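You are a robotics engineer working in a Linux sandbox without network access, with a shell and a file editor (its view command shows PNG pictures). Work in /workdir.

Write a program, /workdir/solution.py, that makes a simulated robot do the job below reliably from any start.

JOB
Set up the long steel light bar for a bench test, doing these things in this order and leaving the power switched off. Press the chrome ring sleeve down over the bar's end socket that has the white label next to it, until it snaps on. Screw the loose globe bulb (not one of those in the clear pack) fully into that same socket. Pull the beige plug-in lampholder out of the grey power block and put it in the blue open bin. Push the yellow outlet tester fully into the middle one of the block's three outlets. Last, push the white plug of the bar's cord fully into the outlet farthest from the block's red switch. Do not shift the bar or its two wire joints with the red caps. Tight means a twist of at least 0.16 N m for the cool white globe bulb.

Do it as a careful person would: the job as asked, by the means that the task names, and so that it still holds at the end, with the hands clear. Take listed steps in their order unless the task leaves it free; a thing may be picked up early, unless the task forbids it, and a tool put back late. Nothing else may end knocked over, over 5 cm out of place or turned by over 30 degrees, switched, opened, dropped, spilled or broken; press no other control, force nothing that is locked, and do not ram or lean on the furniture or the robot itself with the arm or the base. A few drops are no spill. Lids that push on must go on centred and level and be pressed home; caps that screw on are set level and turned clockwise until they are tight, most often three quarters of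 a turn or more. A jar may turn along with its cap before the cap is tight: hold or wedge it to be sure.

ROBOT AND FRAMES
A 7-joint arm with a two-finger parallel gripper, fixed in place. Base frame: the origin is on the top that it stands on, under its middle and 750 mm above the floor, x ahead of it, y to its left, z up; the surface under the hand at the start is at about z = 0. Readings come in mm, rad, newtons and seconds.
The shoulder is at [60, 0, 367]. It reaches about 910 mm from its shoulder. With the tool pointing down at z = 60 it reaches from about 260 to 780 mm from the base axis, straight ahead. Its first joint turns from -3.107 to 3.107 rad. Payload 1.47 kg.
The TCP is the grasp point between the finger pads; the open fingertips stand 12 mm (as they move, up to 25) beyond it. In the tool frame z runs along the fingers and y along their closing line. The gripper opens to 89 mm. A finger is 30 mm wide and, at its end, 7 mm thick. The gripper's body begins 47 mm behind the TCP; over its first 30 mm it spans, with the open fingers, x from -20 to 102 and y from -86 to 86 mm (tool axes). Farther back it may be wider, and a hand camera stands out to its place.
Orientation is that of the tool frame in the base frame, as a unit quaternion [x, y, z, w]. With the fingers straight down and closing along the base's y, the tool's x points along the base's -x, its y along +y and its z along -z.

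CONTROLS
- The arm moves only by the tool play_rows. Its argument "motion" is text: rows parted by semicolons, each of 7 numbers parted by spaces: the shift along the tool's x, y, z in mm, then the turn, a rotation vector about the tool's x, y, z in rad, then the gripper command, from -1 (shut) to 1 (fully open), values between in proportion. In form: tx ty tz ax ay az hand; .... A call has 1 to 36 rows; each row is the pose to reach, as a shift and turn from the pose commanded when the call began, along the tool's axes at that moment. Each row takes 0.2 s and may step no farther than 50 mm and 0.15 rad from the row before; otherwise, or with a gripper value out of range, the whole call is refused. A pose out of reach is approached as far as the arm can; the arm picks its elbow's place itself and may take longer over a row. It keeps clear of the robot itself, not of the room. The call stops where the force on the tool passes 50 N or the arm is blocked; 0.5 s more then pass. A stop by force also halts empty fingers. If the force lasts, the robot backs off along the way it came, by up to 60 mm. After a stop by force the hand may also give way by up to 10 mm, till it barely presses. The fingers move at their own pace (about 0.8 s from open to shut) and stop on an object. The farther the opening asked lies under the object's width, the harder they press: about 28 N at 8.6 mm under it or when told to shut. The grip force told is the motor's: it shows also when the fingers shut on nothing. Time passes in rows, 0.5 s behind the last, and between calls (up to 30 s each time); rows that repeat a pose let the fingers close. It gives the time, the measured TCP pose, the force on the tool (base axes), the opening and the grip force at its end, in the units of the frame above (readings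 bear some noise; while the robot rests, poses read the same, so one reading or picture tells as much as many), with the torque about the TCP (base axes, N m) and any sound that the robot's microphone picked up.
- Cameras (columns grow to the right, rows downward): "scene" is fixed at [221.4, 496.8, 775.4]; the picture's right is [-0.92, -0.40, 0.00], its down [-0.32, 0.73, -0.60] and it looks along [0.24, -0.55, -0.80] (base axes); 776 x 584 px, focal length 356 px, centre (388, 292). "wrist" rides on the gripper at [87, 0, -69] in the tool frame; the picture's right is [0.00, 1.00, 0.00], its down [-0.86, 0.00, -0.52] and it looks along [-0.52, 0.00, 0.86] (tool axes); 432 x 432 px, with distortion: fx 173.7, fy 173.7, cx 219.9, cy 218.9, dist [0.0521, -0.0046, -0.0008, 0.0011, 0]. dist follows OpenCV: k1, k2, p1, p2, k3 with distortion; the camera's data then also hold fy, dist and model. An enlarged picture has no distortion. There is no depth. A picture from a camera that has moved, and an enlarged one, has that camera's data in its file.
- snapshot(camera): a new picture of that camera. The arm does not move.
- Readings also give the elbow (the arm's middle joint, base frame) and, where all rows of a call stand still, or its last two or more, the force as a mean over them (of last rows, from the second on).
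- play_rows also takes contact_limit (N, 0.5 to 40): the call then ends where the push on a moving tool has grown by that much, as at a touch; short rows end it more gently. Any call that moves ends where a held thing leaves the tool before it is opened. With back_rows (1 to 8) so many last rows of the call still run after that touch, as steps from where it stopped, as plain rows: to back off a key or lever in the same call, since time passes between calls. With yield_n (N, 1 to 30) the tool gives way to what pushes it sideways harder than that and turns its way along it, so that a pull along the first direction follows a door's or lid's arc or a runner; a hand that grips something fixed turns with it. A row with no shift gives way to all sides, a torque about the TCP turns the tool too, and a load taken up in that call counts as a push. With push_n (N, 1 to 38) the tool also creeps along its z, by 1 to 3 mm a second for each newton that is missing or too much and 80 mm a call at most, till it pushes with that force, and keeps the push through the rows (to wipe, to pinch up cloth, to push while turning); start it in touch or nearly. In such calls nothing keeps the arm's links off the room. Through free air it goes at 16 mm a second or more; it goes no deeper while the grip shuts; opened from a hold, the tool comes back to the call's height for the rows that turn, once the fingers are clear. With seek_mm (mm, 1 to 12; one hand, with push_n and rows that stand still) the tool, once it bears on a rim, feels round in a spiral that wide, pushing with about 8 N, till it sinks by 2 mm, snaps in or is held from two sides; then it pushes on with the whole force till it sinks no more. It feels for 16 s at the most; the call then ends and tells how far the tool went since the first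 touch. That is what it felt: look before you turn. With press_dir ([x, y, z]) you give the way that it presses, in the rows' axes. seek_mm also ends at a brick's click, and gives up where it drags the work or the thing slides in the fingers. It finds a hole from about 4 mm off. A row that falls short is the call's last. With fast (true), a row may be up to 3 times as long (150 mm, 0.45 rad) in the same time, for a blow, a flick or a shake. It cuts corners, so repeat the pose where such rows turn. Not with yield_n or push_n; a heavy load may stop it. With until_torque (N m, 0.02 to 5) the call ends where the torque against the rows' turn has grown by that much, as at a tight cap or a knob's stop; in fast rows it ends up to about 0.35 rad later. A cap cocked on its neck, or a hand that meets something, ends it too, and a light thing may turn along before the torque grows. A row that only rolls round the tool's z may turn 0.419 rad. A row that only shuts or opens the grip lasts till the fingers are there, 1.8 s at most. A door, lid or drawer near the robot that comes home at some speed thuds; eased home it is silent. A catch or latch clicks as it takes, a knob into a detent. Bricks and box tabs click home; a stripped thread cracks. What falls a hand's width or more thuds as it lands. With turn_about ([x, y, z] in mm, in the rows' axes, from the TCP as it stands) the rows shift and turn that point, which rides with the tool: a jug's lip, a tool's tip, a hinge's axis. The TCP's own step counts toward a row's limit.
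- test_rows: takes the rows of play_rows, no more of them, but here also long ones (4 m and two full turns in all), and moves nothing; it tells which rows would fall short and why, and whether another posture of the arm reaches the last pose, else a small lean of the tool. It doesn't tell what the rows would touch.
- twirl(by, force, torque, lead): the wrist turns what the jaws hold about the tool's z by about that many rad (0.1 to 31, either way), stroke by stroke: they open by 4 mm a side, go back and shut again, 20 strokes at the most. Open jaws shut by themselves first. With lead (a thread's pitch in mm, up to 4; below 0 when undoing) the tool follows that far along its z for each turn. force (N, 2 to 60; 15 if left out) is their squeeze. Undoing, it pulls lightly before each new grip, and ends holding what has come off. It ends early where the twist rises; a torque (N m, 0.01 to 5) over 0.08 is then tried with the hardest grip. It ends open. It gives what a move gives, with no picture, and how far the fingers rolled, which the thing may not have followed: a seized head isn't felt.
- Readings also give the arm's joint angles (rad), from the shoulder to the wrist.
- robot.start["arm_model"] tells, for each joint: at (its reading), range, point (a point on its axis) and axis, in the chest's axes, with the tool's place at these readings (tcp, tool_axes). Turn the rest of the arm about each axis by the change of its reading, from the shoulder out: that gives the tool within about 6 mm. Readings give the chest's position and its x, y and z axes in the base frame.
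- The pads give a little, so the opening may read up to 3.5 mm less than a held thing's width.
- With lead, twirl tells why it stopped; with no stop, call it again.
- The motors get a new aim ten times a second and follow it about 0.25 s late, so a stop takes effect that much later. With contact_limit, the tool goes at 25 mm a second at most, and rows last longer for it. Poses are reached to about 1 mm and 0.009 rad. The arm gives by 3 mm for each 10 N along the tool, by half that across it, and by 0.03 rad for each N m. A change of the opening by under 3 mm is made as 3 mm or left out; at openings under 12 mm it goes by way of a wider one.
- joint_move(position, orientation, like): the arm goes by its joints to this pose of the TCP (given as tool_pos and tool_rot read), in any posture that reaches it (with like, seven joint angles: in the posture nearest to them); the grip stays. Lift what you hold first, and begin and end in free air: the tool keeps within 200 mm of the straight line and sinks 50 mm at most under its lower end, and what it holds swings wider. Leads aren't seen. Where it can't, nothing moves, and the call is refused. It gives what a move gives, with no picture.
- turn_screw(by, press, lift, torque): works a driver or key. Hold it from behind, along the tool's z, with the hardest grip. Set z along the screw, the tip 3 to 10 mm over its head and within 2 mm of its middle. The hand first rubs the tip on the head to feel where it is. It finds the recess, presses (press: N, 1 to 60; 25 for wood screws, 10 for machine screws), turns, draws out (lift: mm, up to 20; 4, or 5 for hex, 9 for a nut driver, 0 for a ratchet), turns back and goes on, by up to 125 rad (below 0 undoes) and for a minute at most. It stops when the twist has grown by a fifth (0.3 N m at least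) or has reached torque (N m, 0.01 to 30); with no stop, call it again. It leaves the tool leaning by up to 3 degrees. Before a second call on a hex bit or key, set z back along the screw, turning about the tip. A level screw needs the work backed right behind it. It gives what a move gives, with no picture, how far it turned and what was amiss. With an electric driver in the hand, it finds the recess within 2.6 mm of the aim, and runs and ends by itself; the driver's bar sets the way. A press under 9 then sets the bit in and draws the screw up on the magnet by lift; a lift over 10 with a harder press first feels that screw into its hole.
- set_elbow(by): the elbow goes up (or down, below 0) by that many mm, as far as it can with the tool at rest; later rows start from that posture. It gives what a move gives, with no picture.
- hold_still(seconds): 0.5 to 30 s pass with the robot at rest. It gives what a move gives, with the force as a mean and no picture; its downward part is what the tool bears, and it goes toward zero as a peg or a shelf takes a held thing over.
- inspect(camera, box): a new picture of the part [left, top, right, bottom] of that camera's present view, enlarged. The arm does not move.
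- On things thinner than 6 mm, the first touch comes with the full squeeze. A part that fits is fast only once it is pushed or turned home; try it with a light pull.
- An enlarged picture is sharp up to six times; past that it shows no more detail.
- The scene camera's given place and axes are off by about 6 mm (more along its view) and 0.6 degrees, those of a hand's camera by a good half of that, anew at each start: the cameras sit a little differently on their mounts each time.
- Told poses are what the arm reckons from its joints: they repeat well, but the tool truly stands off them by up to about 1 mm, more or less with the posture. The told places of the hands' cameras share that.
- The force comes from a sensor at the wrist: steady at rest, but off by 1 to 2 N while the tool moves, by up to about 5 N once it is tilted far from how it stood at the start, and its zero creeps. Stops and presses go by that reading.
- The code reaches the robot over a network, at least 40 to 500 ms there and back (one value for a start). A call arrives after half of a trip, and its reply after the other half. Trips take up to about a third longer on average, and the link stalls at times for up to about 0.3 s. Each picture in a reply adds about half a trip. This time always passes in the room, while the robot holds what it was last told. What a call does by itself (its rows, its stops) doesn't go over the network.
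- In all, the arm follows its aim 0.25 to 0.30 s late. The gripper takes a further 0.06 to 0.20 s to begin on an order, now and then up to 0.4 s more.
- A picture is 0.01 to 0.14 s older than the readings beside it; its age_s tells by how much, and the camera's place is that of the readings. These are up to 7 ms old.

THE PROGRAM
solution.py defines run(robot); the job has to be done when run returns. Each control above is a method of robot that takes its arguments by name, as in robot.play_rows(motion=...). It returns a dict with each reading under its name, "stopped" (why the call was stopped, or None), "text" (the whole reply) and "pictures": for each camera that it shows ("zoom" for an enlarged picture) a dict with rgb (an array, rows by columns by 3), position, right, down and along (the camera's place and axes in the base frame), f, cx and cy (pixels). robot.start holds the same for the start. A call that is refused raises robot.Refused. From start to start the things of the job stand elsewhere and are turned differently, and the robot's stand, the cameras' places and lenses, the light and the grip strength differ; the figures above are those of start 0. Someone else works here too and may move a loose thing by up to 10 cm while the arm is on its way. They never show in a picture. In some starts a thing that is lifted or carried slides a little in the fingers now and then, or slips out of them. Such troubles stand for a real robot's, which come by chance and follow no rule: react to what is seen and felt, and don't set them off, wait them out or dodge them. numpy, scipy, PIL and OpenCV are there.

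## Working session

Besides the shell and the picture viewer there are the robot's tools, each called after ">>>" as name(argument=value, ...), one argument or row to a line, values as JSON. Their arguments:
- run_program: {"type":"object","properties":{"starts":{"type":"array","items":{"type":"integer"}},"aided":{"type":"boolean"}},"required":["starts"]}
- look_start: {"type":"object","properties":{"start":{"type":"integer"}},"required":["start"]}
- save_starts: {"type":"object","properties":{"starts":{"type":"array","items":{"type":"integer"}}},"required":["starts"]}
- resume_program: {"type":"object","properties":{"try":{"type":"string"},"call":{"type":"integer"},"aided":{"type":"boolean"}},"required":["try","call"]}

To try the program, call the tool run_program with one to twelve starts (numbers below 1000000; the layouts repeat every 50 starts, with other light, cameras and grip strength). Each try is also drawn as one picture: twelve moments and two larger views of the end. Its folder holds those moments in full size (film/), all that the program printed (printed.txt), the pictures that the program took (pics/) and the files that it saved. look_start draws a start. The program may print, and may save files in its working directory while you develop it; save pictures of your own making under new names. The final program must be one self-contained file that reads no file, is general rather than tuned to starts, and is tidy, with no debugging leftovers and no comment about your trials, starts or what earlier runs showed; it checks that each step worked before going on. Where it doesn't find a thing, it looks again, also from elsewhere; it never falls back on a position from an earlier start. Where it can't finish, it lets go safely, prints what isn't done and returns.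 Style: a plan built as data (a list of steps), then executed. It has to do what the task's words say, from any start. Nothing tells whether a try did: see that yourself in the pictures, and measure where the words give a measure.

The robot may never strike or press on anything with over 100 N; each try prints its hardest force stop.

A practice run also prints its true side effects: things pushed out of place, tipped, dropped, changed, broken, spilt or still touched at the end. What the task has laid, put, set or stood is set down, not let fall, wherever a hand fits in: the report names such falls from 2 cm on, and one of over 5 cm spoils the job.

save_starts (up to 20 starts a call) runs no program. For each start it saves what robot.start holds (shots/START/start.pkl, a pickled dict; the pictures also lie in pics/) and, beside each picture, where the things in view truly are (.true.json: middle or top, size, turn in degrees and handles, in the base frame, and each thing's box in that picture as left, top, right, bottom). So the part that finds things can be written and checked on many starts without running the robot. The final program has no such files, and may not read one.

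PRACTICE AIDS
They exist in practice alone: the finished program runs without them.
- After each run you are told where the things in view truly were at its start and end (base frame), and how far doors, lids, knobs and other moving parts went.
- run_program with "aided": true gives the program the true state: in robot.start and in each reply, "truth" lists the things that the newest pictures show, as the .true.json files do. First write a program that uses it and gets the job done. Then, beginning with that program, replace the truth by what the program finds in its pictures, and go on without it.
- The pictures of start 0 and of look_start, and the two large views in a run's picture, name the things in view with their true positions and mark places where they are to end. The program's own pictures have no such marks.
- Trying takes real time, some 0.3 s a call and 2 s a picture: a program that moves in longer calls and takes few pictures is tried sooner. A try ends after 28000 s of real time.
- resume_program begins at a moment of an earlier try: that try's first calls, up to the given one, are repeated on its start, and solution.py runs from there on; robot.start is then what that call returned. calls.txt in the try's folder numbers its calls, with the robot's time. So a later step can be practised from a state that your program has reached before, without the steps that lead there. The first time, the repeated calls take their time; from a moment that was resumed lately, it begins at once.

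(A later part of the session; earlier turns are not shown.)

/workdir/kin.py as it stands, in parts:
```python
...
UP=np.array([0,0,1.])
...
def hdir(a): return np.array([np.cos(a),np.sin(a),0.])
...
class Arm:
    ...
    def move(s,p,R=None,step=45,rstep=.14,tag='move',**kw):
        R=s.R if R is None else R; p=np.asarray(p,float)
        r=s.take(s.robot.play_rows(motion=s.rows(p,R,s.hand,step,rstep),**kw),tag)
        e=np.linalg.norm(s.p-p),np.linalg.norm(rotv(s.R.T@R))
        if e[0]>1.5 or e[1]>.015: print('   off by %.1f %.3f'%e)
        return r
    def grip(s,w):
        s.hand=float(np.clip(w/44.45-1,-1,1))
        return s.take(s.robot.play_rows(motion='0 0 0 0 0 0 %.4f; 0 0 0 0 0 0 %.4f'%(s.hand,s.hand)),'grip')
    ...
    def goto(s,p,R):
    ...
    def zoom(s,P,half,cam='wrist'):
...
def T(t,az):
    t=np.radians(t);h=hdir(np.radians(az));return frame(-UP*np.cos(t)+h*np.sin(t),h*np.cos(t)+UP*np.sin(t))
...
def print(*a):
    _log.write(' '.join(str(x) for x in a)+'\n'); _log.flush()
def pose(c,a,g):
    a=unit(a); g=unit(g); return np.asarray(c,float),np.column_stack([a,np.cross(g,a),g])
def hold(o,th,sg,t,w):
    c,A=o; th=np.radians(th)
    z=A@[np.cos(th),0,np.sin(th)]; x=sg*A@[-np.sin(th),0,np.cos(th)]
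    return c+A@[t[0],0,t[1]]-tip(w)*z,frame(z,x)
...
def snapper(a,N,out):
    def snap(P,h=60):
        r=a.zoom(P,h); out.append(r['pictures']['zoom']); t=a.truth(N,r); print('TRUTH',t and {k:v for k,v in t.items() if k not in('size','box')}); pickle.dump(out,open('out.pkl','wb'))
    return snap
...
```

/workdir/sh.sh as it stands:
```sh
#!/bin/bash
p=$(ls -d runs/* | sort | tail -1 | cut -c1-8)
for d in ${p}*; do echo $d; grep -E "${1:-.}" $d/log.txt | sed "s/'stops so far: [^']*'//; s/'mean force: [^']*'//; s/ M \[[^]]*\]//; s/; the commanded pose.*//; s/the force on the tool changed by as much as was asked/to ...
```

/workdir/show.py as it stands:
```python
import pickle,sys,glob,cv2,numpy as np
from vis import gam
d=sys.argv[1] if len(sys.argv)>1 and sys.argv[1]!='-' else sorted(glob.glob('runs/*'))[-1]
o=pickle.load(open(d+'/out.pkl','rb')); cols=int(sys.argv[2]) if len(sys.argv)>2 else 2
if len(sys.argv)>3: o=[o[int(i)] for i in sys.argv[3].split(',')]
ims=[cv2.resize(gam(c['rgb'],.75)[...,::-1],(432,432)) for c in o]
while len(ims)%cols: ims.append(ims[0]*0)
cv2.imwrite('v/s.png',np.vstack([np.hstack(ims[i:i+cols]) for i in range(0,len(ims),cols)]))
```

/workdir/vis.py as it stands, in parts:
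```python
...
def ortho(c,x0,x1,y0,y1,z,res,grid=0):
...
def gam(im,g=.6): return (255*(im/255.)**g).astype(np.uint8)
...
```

View /workdir/v/s.png

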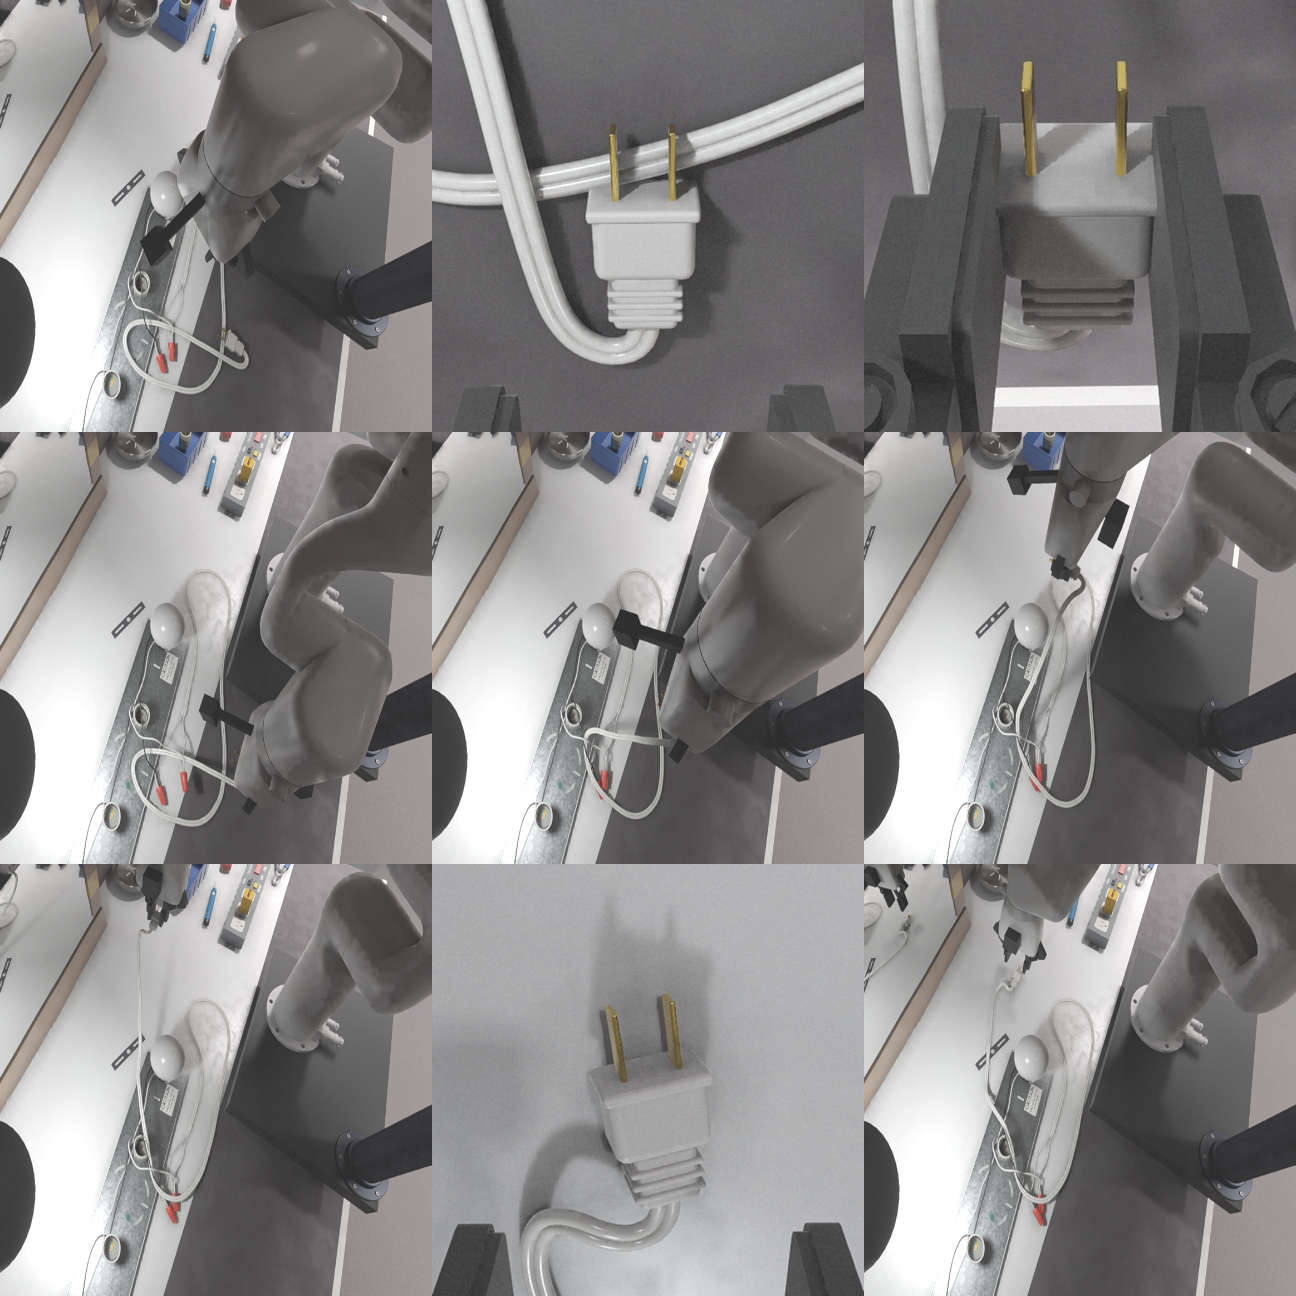

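```bash
cd /workdir; cat kin.py > solution.py; cat >> solution.py <<'EOF'
def run(robot):
    a=Arm(robot); out=[]
    def z(P,h,cam='wrist'):
        r=a.zoom(P,h,cam); out.append(r['pictures']['zoom']); pickle.dump(out,open('out.pkl','wb'))
    a.goto([350,0,300],T(0,30)); a.goto([170,330,200],T(0,60)); z([180,380,0],110); z([190,360,5],40)
    a.goto([130,330,90],T(-30,90)); z([190,370,5],60)
    a.goto([130,330,200],T(0,60)); a.goto([200,330,80],T(-20,0)); z([190,370,5],60)
EOF
```

```text
(no output)
```

>>> run_program(
  starts=[1],
  aided=true,
)

```text
start 1: the program ran to its end; ended at 12 s after 9 calls; force stops 0; side effects: none; picture: runs/027_start1/film.png
truly, at the start (base frame, mm): fourth lampholder middle [279.0, 203.0, 17.0], turned to 0.0 degrees (shut -2.0, open 2.0); plug-in lampholder middle [240.0, -295.0, 53.0], turned -90.0 degrees; parts bin top [466.0, -394.0, 4.0], turned 175.0 degrees; outlet tester middle [328.0, -91.0, 14.0], turned -107.0 degrees; middle bench outlet middle [240.0, -245.0, 31.0], turned -90.0 degrees; extension cord plug middle [71.0, 320.0, 8.0], turned -91.0 degrees; left bench outlet middle [240.0, -195.0, 31.0], turned -90.0 degrees; cool white globe bulb middle [440.0, 50.0, 50.0], turned -90.0 degrees; packed mirror middle [623.0, 357.0, 280.0], turned -90.0 degrees; parts dish middle [590.0, -205.0, 21.0], turned -90.0 degrees; mounting crossbar middle [375.0, 209.0, 1.0], turned -111.0 degrees
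truly, at the end (base frame, mm): fourth lampholder middle [279.0, 203.0, 17.0], turned to 0.0 degrees (shut -2.0, open 2.0); parts bin top [466.0, -394.0, 4.0], turned 175.0 degrees; extension cord plug middle [71.0, 320.0, 8.0], turned -91.0 degrees; white lead middle [244.0, 366.0, 30.0]; black lead middle [251.0, 362.0, 34.0]; neutral cord tail middle [181.0, 335.0, 3.0]; live cord tail middle [197.0, 351.0, 3.0]; split cord end middle [188.0, 288.0, 2.0], turned -90.0 degrees; third lampholder middle [264.0, 347.0, 17.0], turned to 0.0 degrees (shut -2.0, open 2.0); white wire splice middle [173.0, 385.0, 7.0], turned -152.0 degrees; wire nut middle [168.0, 395.0, 7.0], turned -152.0 degrees; black wire splice middle [187.0, 412.0, 7.0], turned -127.0 degrees; extension cord middle [169.0, 252.0, 5.0]; wire nut middle [178.0, 418.0, 7.0], turned -127.0 degrees; vanity light bar middle [257.0, 419.0, 10.0], turned -84.0 degrees; green ground screw middle [242.0, 442.0, 3.0], turned -84.0 degrees
truly, parts that move: fourth lampholder turns from -2 (shut) to 2 (open) degrees: 0 at the start, 0 to 0 on the way, 0 at the end; voltage pen button slides from 0 (shut) to 2 (open) mm: -0 at the start, -0 to -0 on the way, -0 at the end; third lampholder turns from -2 (shut) to 2 (open) degrees: 0 at the start, 0 to 0 on the way, 0 at the end
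```

```bash
cd /workdir; python3 show.py - 2; python3 -c "
import cv2; i=cv2.imread('v/s.png'); cv2.imwrite('v/s.png',cv2.resize(i,None,fx=1.4,fy=1.4,interpolation=cv2.INTER_CUBIC))"
```

```text
(no output)
```

View /workdir/v/s.png

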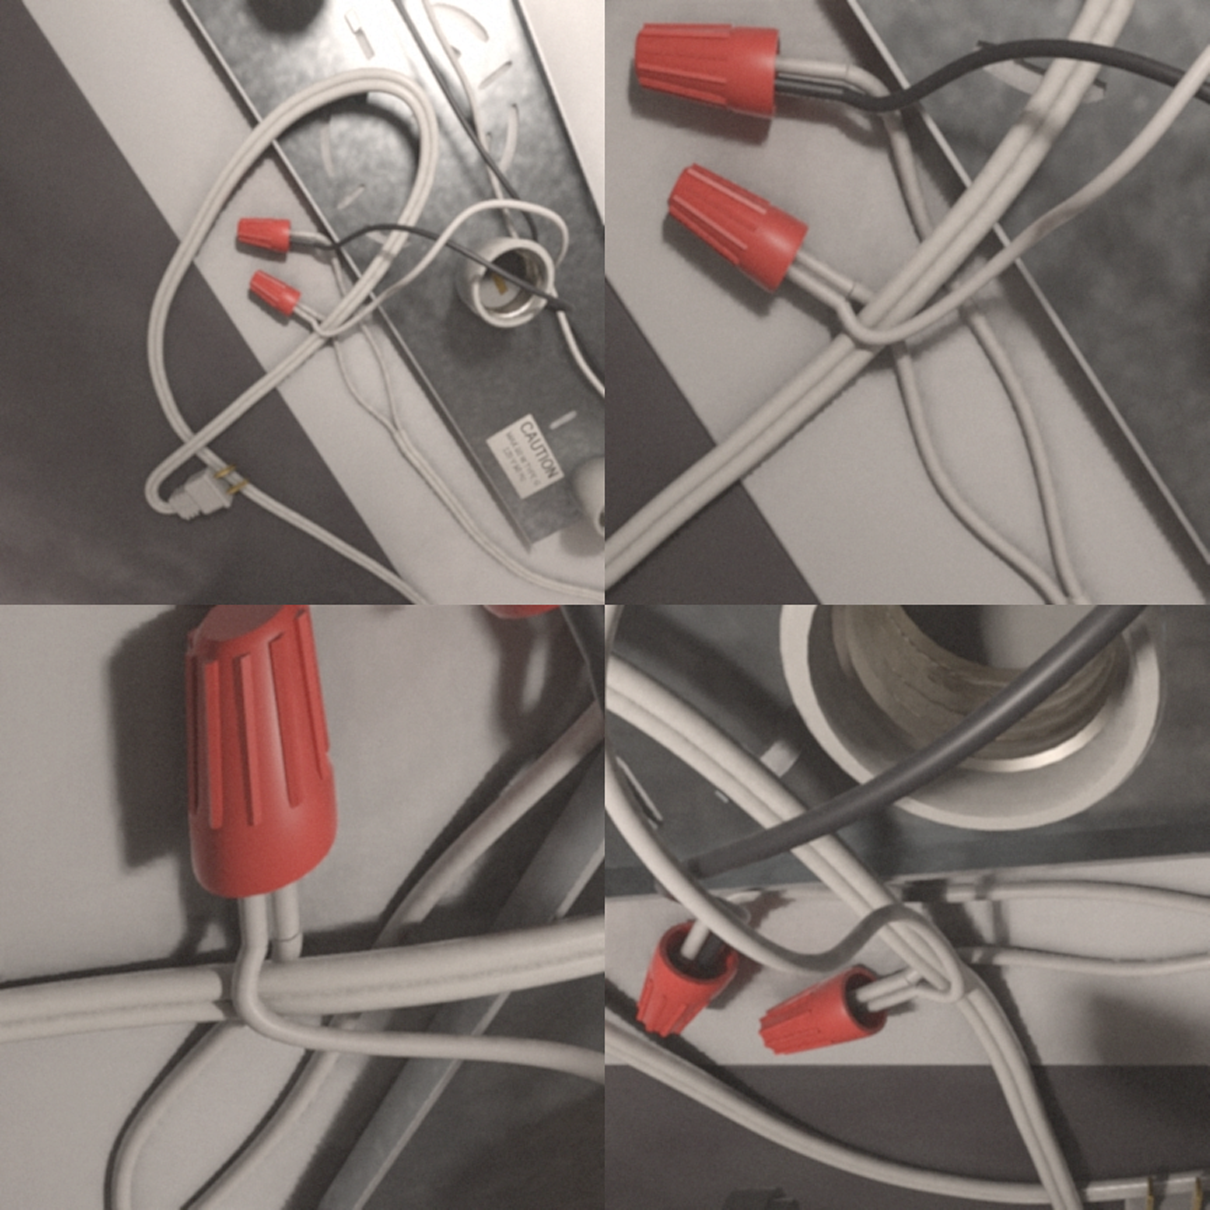

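```bash
cd /workdir; cat >> kin.py <<'EOF'
def caps(robot,out,o=np.zeros(3),box=None):
    c=robot.start['pictures'].get('scene') or dict(position=np.array([221.4,496.8,775.4]),right=np.array([-.92,-.4,0]),down=np.array([-.32,.73,-.6]),along=np.array([.24,-.55,-.8]),f=356,cx=388,cy=292)
    d=o+[180,370,0]-c['position']; u=c['cx']+c['f']*(d@c['right'])/(d@c['along']); v=c['cy']+c['f']*(d@c['down'])/(d@c['along'])
    u=np.clip(u,90,686); v=np.clip(v,90,494)
    r=robot.inspect(camera='scene',box=[int(u-90),int(v-90),int(u+90),int(v+90)]); out.append(r['pictures']['zoom']); pickle.dump(out,open('out.pkl','wb'))
    ref={'white wire splice':[173,385,7],'black wire splice':[187.5,412,7],'vanity light bar':[257,419,10],'split cord end':[188,288,2]}
    print('CAPS',[(t['name'][:8],(np.array(t['centre'])-o-ref.get(t['name'],0)).round().tolist(),t.get('yaw')) for t in r['truth'] if t['name'] in ref or t['name']=='wire nut'])
EOF
cat kin.py > solution.py; cat >> solution.py <<'EOF'
def run(robot):
    a=Arm(robot); N='extension cord plug'; out=[]; snap=snapper(a,N,out)
    a.goto([350,0,300],T(0,30)); a.goto([200,300,300],T(0,60))
    o=pose([71,320,7.5],hdir(np.radians(-1)),UP)
    G=(-90,1,(0,-5),23)
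    p,R=hold(o,*G)
    a.goto(p+[0,0,80],R); a.grip(29)
    a.move(p,step=10,contact_limit=8); a.grip(0); a.move(p+[0,0,20],step=10)
    for q in ([150,280,70],[200,230,125],[260,100,130],[270,-50,120],[250,-195,95],[250,-195,80]):
        a.move(q,R,step=15); caps(robot,out)
EOF
```

```text
(no output)
```

>>> run_program(
  starts=[1],
  aided=true,
)

```text
start 1: the program ran to its end; ended at 33 s after 19 calls; force stops 0; side effects: cord plug is still touched; picture: runs/028_start1/film.png
truly, at the start (base frame, mm): fourth lampholder middle [279.0, 203.0, 17.0], turned to 0.0 degrees (shut -2.0, open 2.0); plug-in lampholder middle [240.0, -295.0, 53.0], turned -90.0 degrees; parts bin top [466.0, -394.0, 4.0], turned 175.0 degrees; outlet tester middle [328.0, -91.0, 14.0], turned -107.0 degrees; middle bench outlet middle [240.0, -245.0, 31.0], turned -90.0 degrees; extension cord plug middle [71.0, 320.0, 8.0], turned -91.0 degrees; left bench outlet middle [240.0, -195.0, 31.0], turned -90.0 degrees; cool white globe bulb middle [440.0, 50.0, 50.0], turned -90.0 degrees; packed mirror middle [623.0, 357.0, 280.0], turned -90.0 degrees; parts dish middle [590.0, -205.0, 21.0], turned -90.0 degrees; mounting crossbar middle [375.0, 209.0, 1.0], turned -111.0 degrees
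truly, at the end (base frame, mm): fourth lampholder middle [279.0, 203.0, 17.0], turned to 0.0 degrees (shut -2.0, open 2.0); plug-in lampholder middle [240.0, -295.0, 53.0], turned -90.0 degrees; parts bin top [466.0, -394.0, 4.0], turned 175.0 degrees; outlet tester middle [328.0, -91.0, 14.0], turned -107.0 degrees; middle bench outlet middle [240.0, -245.0, 31.0], turned -90.0 degrees; extension cord plug middle [249.0, -195.0, 57.0], turned -91.0 degrees; left bench outlet middle [240.0, -195.0, 31.0], turned -90.0 degrees; battery cap middle [324.0, -177.0, 10.0], turned 99.0 degrees; voltage pen middle [335.0, -250.0, 9.0], turned 99.0 degrees; voltage pen button middle [338.0, -264.0, 20.0], slid to -0.0 (shut 0.0, open 2.0); test button middle [250.0, -334.0, 42.0], slid to -0.0 (shut 0.0, open 3.0); reset button middle [230.0, -334.0, 42.0], slid to -0.0 (shut 0.0, open 3.0); extension cord middle [201.0, 80.0, 12.0]; cross screwdriver middle [345.0, -475.0, 15.0], turned -84.0 degrees; parts bin middle [466.0, -394.0, 38.0], turned 175.0 degrees; cool white globe bulb middle [440.0, 50.0, 50.0], turned -90.0 degrees
truly, parts that move: fourth lampholder turns from -2 (shut) to 2 (open) degrees: 0 at the start, 0 to 0 on the way, 0 at the end; voltage pen button slides from 0 (shut) to 2 (open) mm: -0 at the start, -0 to -0 on the way, -0 at the end; third lampholder turns from -2 (shut) to 2 (open) degrees: 0 at the start, 0 to 0 on the way, 0 at the end; power block switch turns from -12 (shut) to 12 (open) degrees: -12 at the start, -12 to -12 on the way, -12 at the end; dimmer knob turns from -135 (shut) to 135 (open) degrees: 135 at the start, 135 to 135 on the way, 135 at the end; test button slides from 0 (shut) to 3 (open) mm: -0 at the start, -0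 to -0 on the way, -0 at the end; reset button slides from 0 (shut) to 3 (open) mm: -0 at the start, -0 to -0 on the way, -0 at the end
```

```bash
cd /workdir; ./sh.sh "CAPS|move|off" 330; python3 show.py - 3
```

```text
runs/028_start1
move t 14.2 [ 70.7 320.1  30. ] F [-0.4, -0.7, 2.1] w 28.5 0.0 ["stopped in row 8: touch
   off by 2.6 0.004
move t 16.8 [ 70.7 319.3  46. ] F [-0.1, -0.3, -0.7] w 22.8 28.0 
   off by 1.6 0.002
move t 19.0 [150.  279.9  70.8] F [-0.3, -0.8, -0.1] w 22.8 28.0 
CAPS [('split co', [12.0, 2.0, 0.0], -97.0), ('white wi', [21.0, 2.0, 1.0], -145.0), ('wire nut', [188.0, 395.0, 7.0], -145.0)]
move t 21.2 [200.  229.7 124.3] F [0.0, -0.2, -0.4] w 22.8 28.0 
CAPS [('split co', [4.0, 2.0, 0.0], -90.0), ('white wi', [1.0, 2.0, 0.0], -151.0), ('wire nut', [169.0, 396.0, 7.0], -151.0)]
move t 24.2 [260.3 100.7 130.3] F [-0.1, 0.0, -0.5] w 22.8 27.9 
CAPS [('split co', [-1.0, -11.0, 0.0], -94.0)]
move t 27.7 [269.8 -50.3 118.8] F [-0.2, -0.3, -0.6] w 22.8 27.5 
CAPS [('split co', [3.0, -46.0, 0.0], -103.0)]
move t 30.7 [ 251.3 -194.5   95.1] F [-0.3, 0.4, -0.4] w 22.8 27.8 
CAPS []
move t 32.2 [ 250.4 -195.5   79.8] F [-0.2, 0.4, -0.1] w 22.8 28.1 
CAPS []
```

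View /workdir/v/s.png

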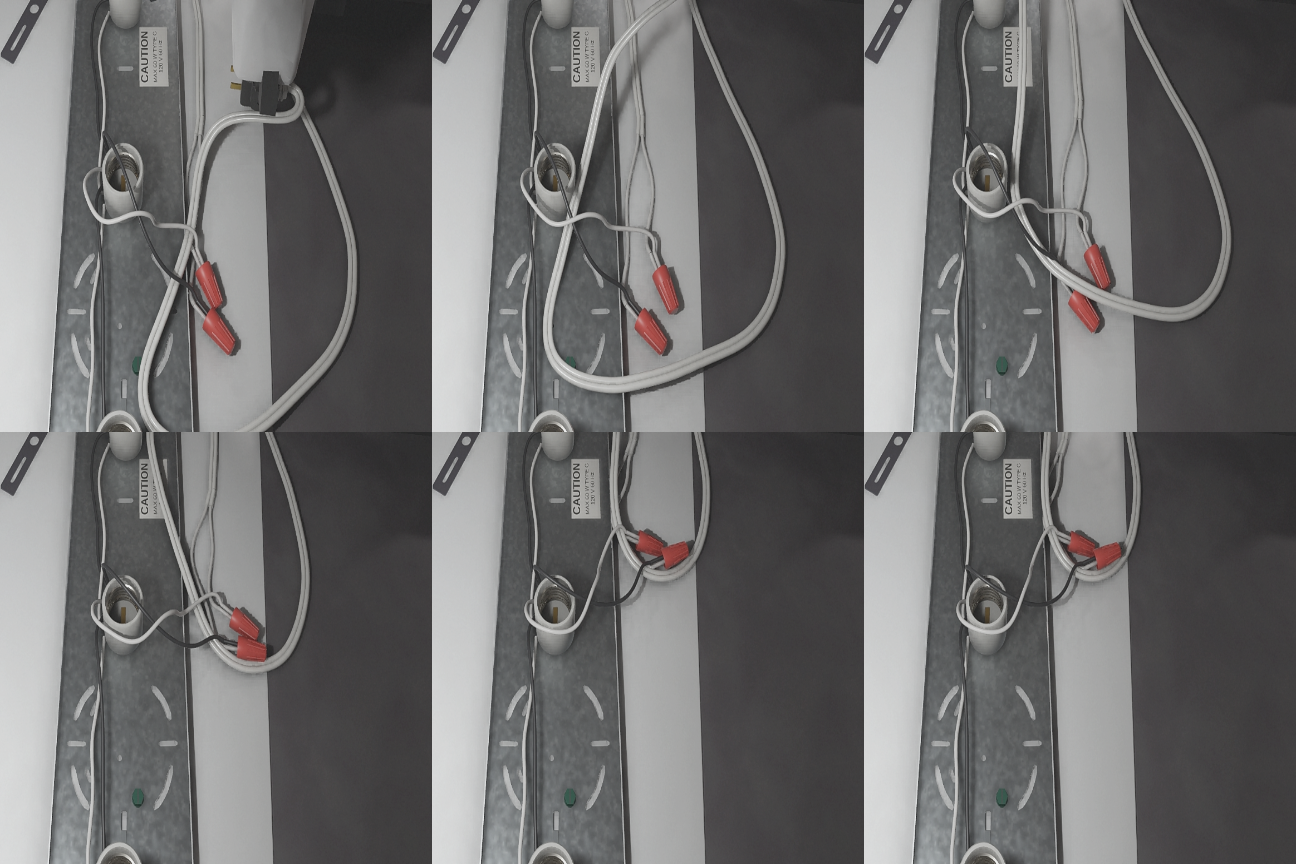

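```bash
cd /workdir; python3 -c "
import pickle,cv2,numpy as np
from vis import *
o=pickle.load(open('runs/027_start1/out.pkl','rb'))
a=ortho(o[0],20,330,230,540,4,.5,50)
s=pickle.load(open('shots/0/start.pkl','rb'))['pictures']['scene']
b=ortho(s,-200,700,-100,900,0,900/620,100)
cv2.imwrite('v/s.png',gam(np.hstack([a[:620],b[:620]]),.8))
"
```

```text
(no output)
```

View /workdir/v/s.png

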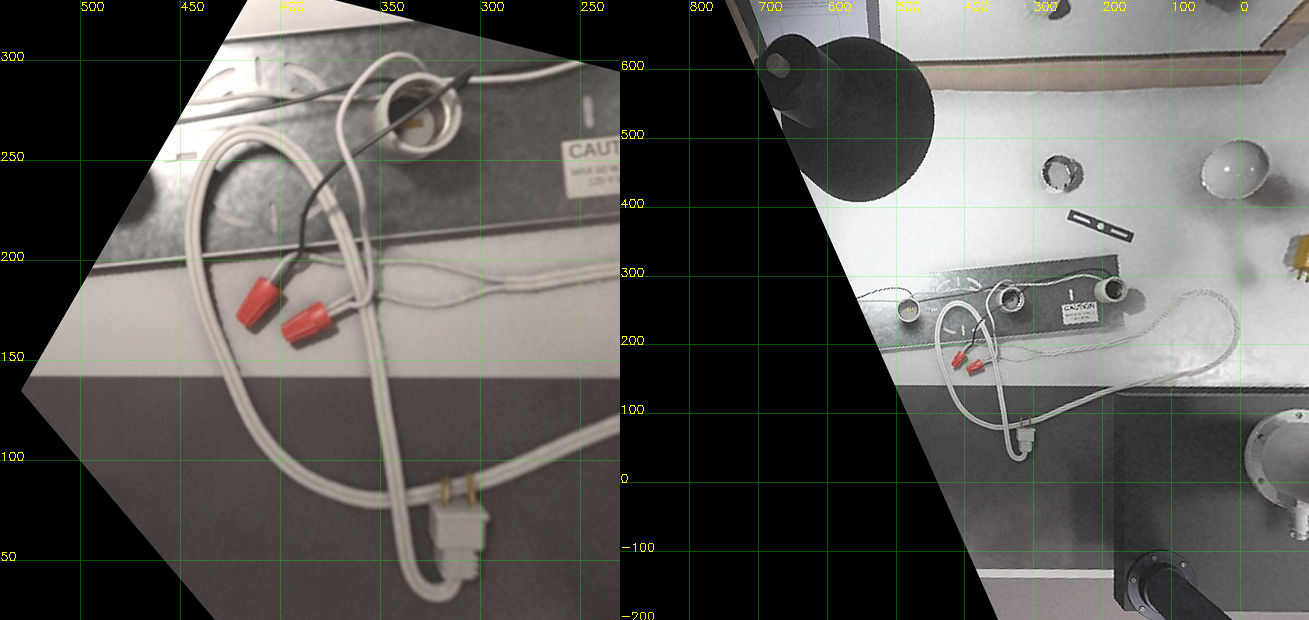

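```bash
cd /workdir; ls; cat kin.py; cat sh.sh; cat show.py; cat vis.py
```

```text
base.py
kin.py
mont.py
pics
runs
sh.sh
shots
show.py
solution.py
start0
tab.py
tab2.py
v
vis.py
import numpy as np, cv2, pickle
from scipy.spatial.transform import Rotation as Rot
np.set_printoptions(precision=2,suppress=True,linewidth=200)
UP=np.array([0,0,1.])
def unit(v):
    v=np.asarray(v,float); return v/np.linalg.norm(v)
def frame(z,x):
    z=unit(z); x=unit(np.asarray(x,float)-z*np.dot(x,z))
    return np.column_stack([x,np.cross(z,x),z])
def hdir(a): return np.array([np.cos(a),np.sin(a),0.])
def rotm(w): return cv2.Rodrigues(np.asarray(w,float))[0]
def rotv(R): return Rot.from_matrix(R).as_rotvec()
class Kin:
    def __init__(s,start):
        m=start['arm_model']; o=np.array(start['chest position'],float)
        s.q0=np.array(m['at']); s.lo,s.hi=np.array(m['range']).T
        s.pt=np.array(m['point'])+o; s.ax=np.array([unit(a) for a in m['axis']])
        s.tcp=np.array(m['tcp'])+o; s.R0=np.array(m['tool_axes']).T
    def fk(s,q):
        R=np.eye(3); t=np.zeros(3); P=np.empty((7,3)); A=np.empty((7,3))
        for i in range(7):
            P[i]=R@s.pt[i]+t; A[i]=R@s.ax[i]
            R=R@rotm(s.ax[i]*(q[i]-s.q0[i])); t=P[i]-R@s.pt[i]
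        return R@s.tcp+t,R@s.R0,P,A
    def ik(s,p,R,q,pull=True):
        q=np.array(q,float)
        for it in range(60):
            p1,R1,P,A=s.fk(q)
            e=np.r_[(p-p1)/300,cv2.Rodrigues(R@R1.T)[0].ravel()]
            J=np.vstack([np.cross(A,p1-P).T/300,A.T])
            Ji=J.T@np.linalg.inv(J@J.T+1e-3*np.eye(6))
            dq=Ji@e
            if pull and it<40:
                g=-0.3*np.array([0,0,q[2],0,0,0,0])-0.6*(np.maximum(q-(s.hi-.35),0)+np.minimum(q-(s.lo+.35),0))
                dq+=g-Ji@(J@g)
            if np.abs(dq).max()<2e-3 and np.abs(e).max()<2e-3: return q
            q=np.clip(q+dq*min(1,.5/np.abs(dq).max()),s.lo+.03,s.hi-.03)
        return q if np.abs(e).max()<2e-3 else None
    def postures(s,p,R):
        w=p-247*R[:,2]-s.pt[0]; az=np.arctan2(w[1],w[0]); out=[]
        for j5,j6 in ((0,1.2),(1.3,1),(-1.3,1),(2.8,.5),(-2.8,.5)):
            q=np.array([az,0,0,2.1,j5,j6,0])
            R1=s.fk(q)[1]; x=R1.T@R[:,0]; j7=np.arctan2(x[1],x[0])
            for j in (j7,j7-np.sign(j7)*2*np.pi)[:1+(abs(j7)>2)]:
                q[6]=np.clip(j,-2.9,2.9)
                r=s.ik(p,R,q)
                if r is not None and not any(np.abs(r-o).max()<.2 for o in out): out.append(r)
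        return out
    def cost(s,q):
        m=np.minimum(q-s.lo,s.hi-q)
        return (np.maximum(.5-m,0)**2).sum()*12+.5*q[2]**2+.1*q[4]**2+.1*q[6]**2
def tip(w):
    y=35.465-(88.9-w)/2
    return 12+np.sqrt(55**2-y*y)-42.04
class Arm:
    def __init__(s,robot):
        s.robot=robot; s.kin=Kin(robot.start); s.take(robot.start); s.hand=1.0 if s.r['gripper_width']>85 else -1
    def take(s,r,tag=None):
        s.r=r; s.p=np.array(r['tool_pos'],float); s.R=Rot.from_quat(r['tool_rot']).as_matrix(); s.q=np.array(r['joint angles'])
        if tag:
            known=('time','tool_','contact_force','moment','gripper_w','finger_f','joint angles','elbow','joints allow','chest','truth')
            extra=[l for l in r['text'].split('\n') if not l.startswith(known)]
            print(tag,'t',r['time'],s.p,'F',r['contact_force'],'M',r['moment'],'w',r['gripper_width'],r['finger_force'],'q',s.q,extra or '')
        return r
    def rows(s,p,R,hand,step=45,rstep=0.14):
        d=s.R.T@(np.asarray(p)-s.p); w=rotv(s.R.T@R)
        n=int(max(1,np.ceil(np.linalg.norm(d)/step),np.ceil(np.linalg.norm(w)/rstep)))
        return '; '.join(' '.join('%.4f'%v for v in [*(d*k/n),*(w*k/n),hand]) for k in range(1,n+1))
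    def move(s,p,R=None,step=45,rstep=.14,tag='move',**kw):
        R=s.R if R is None else R; p=np.asarray(p,float)
        r=s.take(s.robot.play_rows(motion=s.rows(p,R,s.hand,step,rstep),**kw),tag)
        e=np.linalg.norm(s.p-p),np.linalg.norm(rotv(s.R.T@R))
        if e[0]>1.5 or e[1]>.015: print('   off by %.1f %.3f'%e)
        return r
    def grip(s,w):
        s.hand=float(np.clip(w/44.45-1,-1,1))
        return s.take(s.robot.play_rows(motion='0 0 0 0 0 0 %.4f; 0 0 0 0 0 0 %.4f'%(s.hand,s.hand)),'grip')
    def push(s,n,rows=5,**kw):
        if 'press_dir' in kw: kw['press_dir']=[float(v) for v in s.R.T@kw['press_dir']]
        return s.take(s.robot.play_rows(motion=';'.join(['0 0 0 0 0 0 %.4f'%s.hand]*rows),push_n=n,**kw),'push%d'%n)
    def goto(s,p,R):
        p=np.asarray(p,float)
        qs=sorted(s.kin.postures(p,R),key=lambda q:s.kin.cost(q)+.05*((q-s.q)**2).sum())
        for q in qs:
            try:
                r=s.take(s.robot.joint_move(position=p.tolist(),orientation=Rot.from_matrix(R).as_quat().tolist(),like=q.tolist()),'goto')
                print('   wanted',p,q,'rot err %.4f'%np.linalg.norm(rotv(s.R.T@R))); return r
            except s.robot.Refused as e: print('refused',q,e)
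        raise RuntimeError('no way')
    def zoom(s,P,half,cam='wrist'):
        if cam=='wrist':
            d=s.R.T@(np.asarray(P)-s.p)-[87,0,-69]; z=d@[-.518,0,.855]
            x,y=d[1]/z,(d@[-.855,0,-.518])/z; g=1+.0521*(x*x+y*y)
            u,v=220+173.7*x*g,219+173.7*y*g; W=H=432
        else:
            c=s.robot.start['pictures']['scene']; d=np.asarray(P)-c['position']; W,H=776,584
            u=c['cx']+c['f']*(d@c['right'])/(d@c['along']); v=c['cy']+c['f']*(d@c['down'])/(d@c['along'])
        u=np.clip(u,half,W-half); v=np.clip(v,half,H-half)
        return s.robot.inspect(camera=cam,box=[int(u-half),int(v-half),int(u+half),int(v+half)])
    def truth(s,name,r=None):
        for t in (r or s.r)['truth']:
            if t['name']==name and 'centre' in t: return t
def T(t,az):
    t=np.radians(t);h=hdir(np.radians(az));return frame(-UP*np.cos(t)+h*np.sin(t),h*np.cos(t)+UP*np.sin(t))
def steps(a,d,n,stop,v=None):
    s=''
    for k in range(n):
        w=a.R.T@(np.array([0,0,-1.]) if v is None else v)*d
        r=a.take(a.robot.play_rows(motion='%f %f %f 0 0 0 %f'%(*w,a.hand)))
        s+='%.1f/%.0f%s '%(a.p[2],r['contact_force'][2],''.join(l for l in r['text'].split('\n') if 'sound' in l or 'stopped' in l or 'heard' in l))
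        if abs(r['contact_force'][2])>stop and r['contact_force'][2]*d>0 or r['stopped']: break
    print('steps',s)
def tr(a,name,P=None,cam='wrist',half=60):
    t=a.truth(name,a.zoom(a.p if P is None else P,half,cam))
    print('TRUTH',t and {k:v for k,v in t.items() if k not in('size','box')})
    return t
_log=open('log.txt','w')
def print(*a):
    _log.write(' '.join(str(x) for x in a)+'\n'); _log.flush()
def pose(c,a,g):
    a=unit(a); g=unit(g); return np.asarray(c,float),np.column_stack([a,np.cross(g,a),g])
def hold(o,th,sg,t,w):
    c,A=o; th=np.radians(th)
    z=A@[np.cos(th),0,np.sin(th)]; x=sg*A@[-np.sin(th),0,np.cos(th)]
    return c+A@[t[0],0,t[1]]-tip(w)*z,frame(z,x)
def pick(a,p,R,w,back=50):
    a.goto(p-back*R[:,2]+[0,0,30],R); a.grip(w+22); a.move(p-back*R[:,2],R); a.move(p,R,step=10,contact_limit=8); a.grip(0); a.move(p+[0,0,60])
def place(a,p,R,w,back=50):
    a.goto(p+[0,0,60],R); a.move(p+[0,0,8],R); a.move(p-[0,0,5],R,step=2,contact_limit=2); a.grip(w+22); a.move(a.p-back*R[:,2]+[0,0,10])
def place(a,p,R,w,back=50):
    a.move(p+[0,0,70],R); a.move(p+[0,0,8],R); a.move(p-[0,0,5],R,step=2,contact_limit=2); a.grip(w+22); a.move(a.p-back*R[:,2]+[0,0,10])
def pick(a,p,R,w,back=50):
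    a.move(p-back*R[:,2]+[0,0,30],R); a.grip(w+22); a.move(p-back*R[:,2],R); a.move(p,R,step=10,contact_limit=8); a.grip(0); a.move(p+[0,0,60])
def snapper(a,N,out):
    def snap(P,h=60):
        r=a.zoom(P,h); out.append(r['pictures']['zoom']); t=a.truth(N,r); print('TRUTH',t and {k:v for k,v in t.items() if k not in('size','box')}); pickle.dump(out,open('out.pkl','wb'))
    return snap
X=np.array([1.,0,0]); Y=np.array([0,1.,0])
def caps(robot,out,o=np.zeros(3),box=None):
    c=robot.start['pictures'].get('scene') or dict(position=np.array([221.4,496.8,775.4]),right=np.array([-.92,-.4,0]),down=np.array([-.32,.73,-.6]),along=np.array([.24,-.55,-.8]),f=356,cx=388,cy=292)
    d=o+[180,370,0]-c['position']; u=c['cx']+c['f']*(d@c['right'])/(d@c['along']); v=c['cy']+c['f']*(d@c['down'])/(d@c['along'])
    u=np.clip(u,90,686); v=np.clip(v,90,494)
    r=robot.inspect(camera='scene',box=[int(u-90),int(v-90),int(u+90),int(v+90)]); out.append(r['pictures']['zoom']); pickle.dump(out,open('out.pkl','wb'))
    ref={'white wire splice':[173,385,7],'black wire splice':[187.5,412,7],'vanity light bar':[257,419,10],'split cord end':[188,288,2]}
    print('CAPS',[(t['name'][:8],(np.array(t['centre'])-o-ref.get(t['name'],0)).round().tolist(),t.get('yaw')) for t in r['truth'] if t['name'] in ref or t['name']=='wire nut'])
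#!/bin/bash
p=$(ls -d runs/* | sort | tail -1 | cut -c1-8)
for d in ${p}*; do echo $d; grep -E "${1:-.}" $d/log.txt | sed "s/'stops so far: [^']*'//; s/'mean force: [^']*'//; s/ M \[[^]]*\]//; s/; the commanded pose.*//; s/the force on the tool changed by as much as was asked/touch/; s/.moves.*//; s/TRUTH {.name.: /   /" | sed "${3:-s/ q \[[^]]*\]//}" | cut -c1-${2:-230} ; done
import pickle,sys,glob,cv2,numpy as np
from vis import gam
d=sys.argv[1] if len(sys.argv)>1 and sys.argv[1]!='-' else sorted(glob.glob('runs/*'))[-1]
o=pickle.load(open(d+'/out.pkl','rb')); cols=int(sys.argv[2]) if len(sys.argv)>2 else 2
if len(sys.argv)>3: o=[o[int(i)] for i in sys.argv[3].split(',')]
ims=[cv2.resize(gam(c['rgb'],.75)[...,::-1],(432,432)) for c in o]
while len(ims)%cols: ims.append(ims[0]*0)
cv2.imwrite('v/s.png',np.vstack([np.hstack(ims[i:i+cols]) for i in range(0,len(ims),cols)]))
import numpy as np, cv2, pickle
def proj(c,P):
    d=np.asarray(P,float)-c['position']
    z=d@c['along']; z=np.where(z>1,z,np.nan)
    x=(d@c['right'])/z; y=(d@c['down'])/z
    if 'dist' in c:
        k1,k2,p1,p2,k3=c['dist']; r=x*x+y*y; g=1+k1*r+k2*r*r
        g=np.where(r<4,g,np.nan)
        x,y=x*g+2*p1*x*y+p2*(r+2*x*x),y*g+p1*(r+2*y*y)+2*p2*x*y
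    return np.stack([c['cx']+c['f']*x,c['cy']+c['f']*y],-1)
def ortho(c,x0,x1,y0,y1,z,res,grid=0):
    # image: up = +x, left = +y
    xs=np.arange(x1,x0,-res); ys=np.arange(y1,y0,-res)
    X,Y=np.meshgrid(xs,ys,indexing='ij')
    uv=np.nan_to_num(proj(c,np.stack([X,Y,np.full_like(X,z,dtype=float)],-1).astype(float)),nan=-9).astype(np.float32)
    im=cv2.remap(c['rgb'],uv[...,0]-.5,uv[...,1]-.5,cv2.INTER_CUBIC)
    im=np.ascontiguousarray(im[...,::-1])
    if grid:
        ov=im.copy()
        for x in np.arange(np.ceil(x0/grid)*grid,x1,grid):
            r=int(round((x1-x)/res)); cv2.line(ov,(0,r),(im.shape[1],r),(0,255,0),1); cv2.putText(im,'%d'%x,(0,r),0,.4,(0,255,255));cv2.putText(ov,'%d'%x,(0,r),0,.4,(0,255,255))
        for y in np.arange(np.ceil(y0/grid)*grid,y1,grid):
            r=int(round((y1-y)/res)); cv2.line(ov,(r,0),(r,im.shape[0]),(0,255,0),1); cv2.putText(im,'%d'%y,(r,10),0,.4,(0,255,255));cv2.putText(ov,'%d'%y,(r,10),0,.4,(0,255,255))
        im=cv2.addWeighted(im,.75,ov,.25,0)
    return im
def gam(im,g=.6): return (255*(im/255.)**g).astype(np.uint8)
def ray(c,u,v):
    d=c['along']+c['right']*(u-c['cx'])/c['f']+c['down']*(v-c['cy'])/c['f']; return d/np.linalg.norm(d)
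def tri(obs):
    A=np.zeros((3,3));b=np.zeros(3)
    for c,u,v in obs:
        d=ray(c,u,v);M=np.eye(3)-np.outer(d,d);A+=M;b+=M@c['position']
    return np.linalg.solve(A,b)
def onz(c,u,v,z):
    d=ray(c,u,v);return c['position']+d*(z-c['position'][2])/d[2]
```

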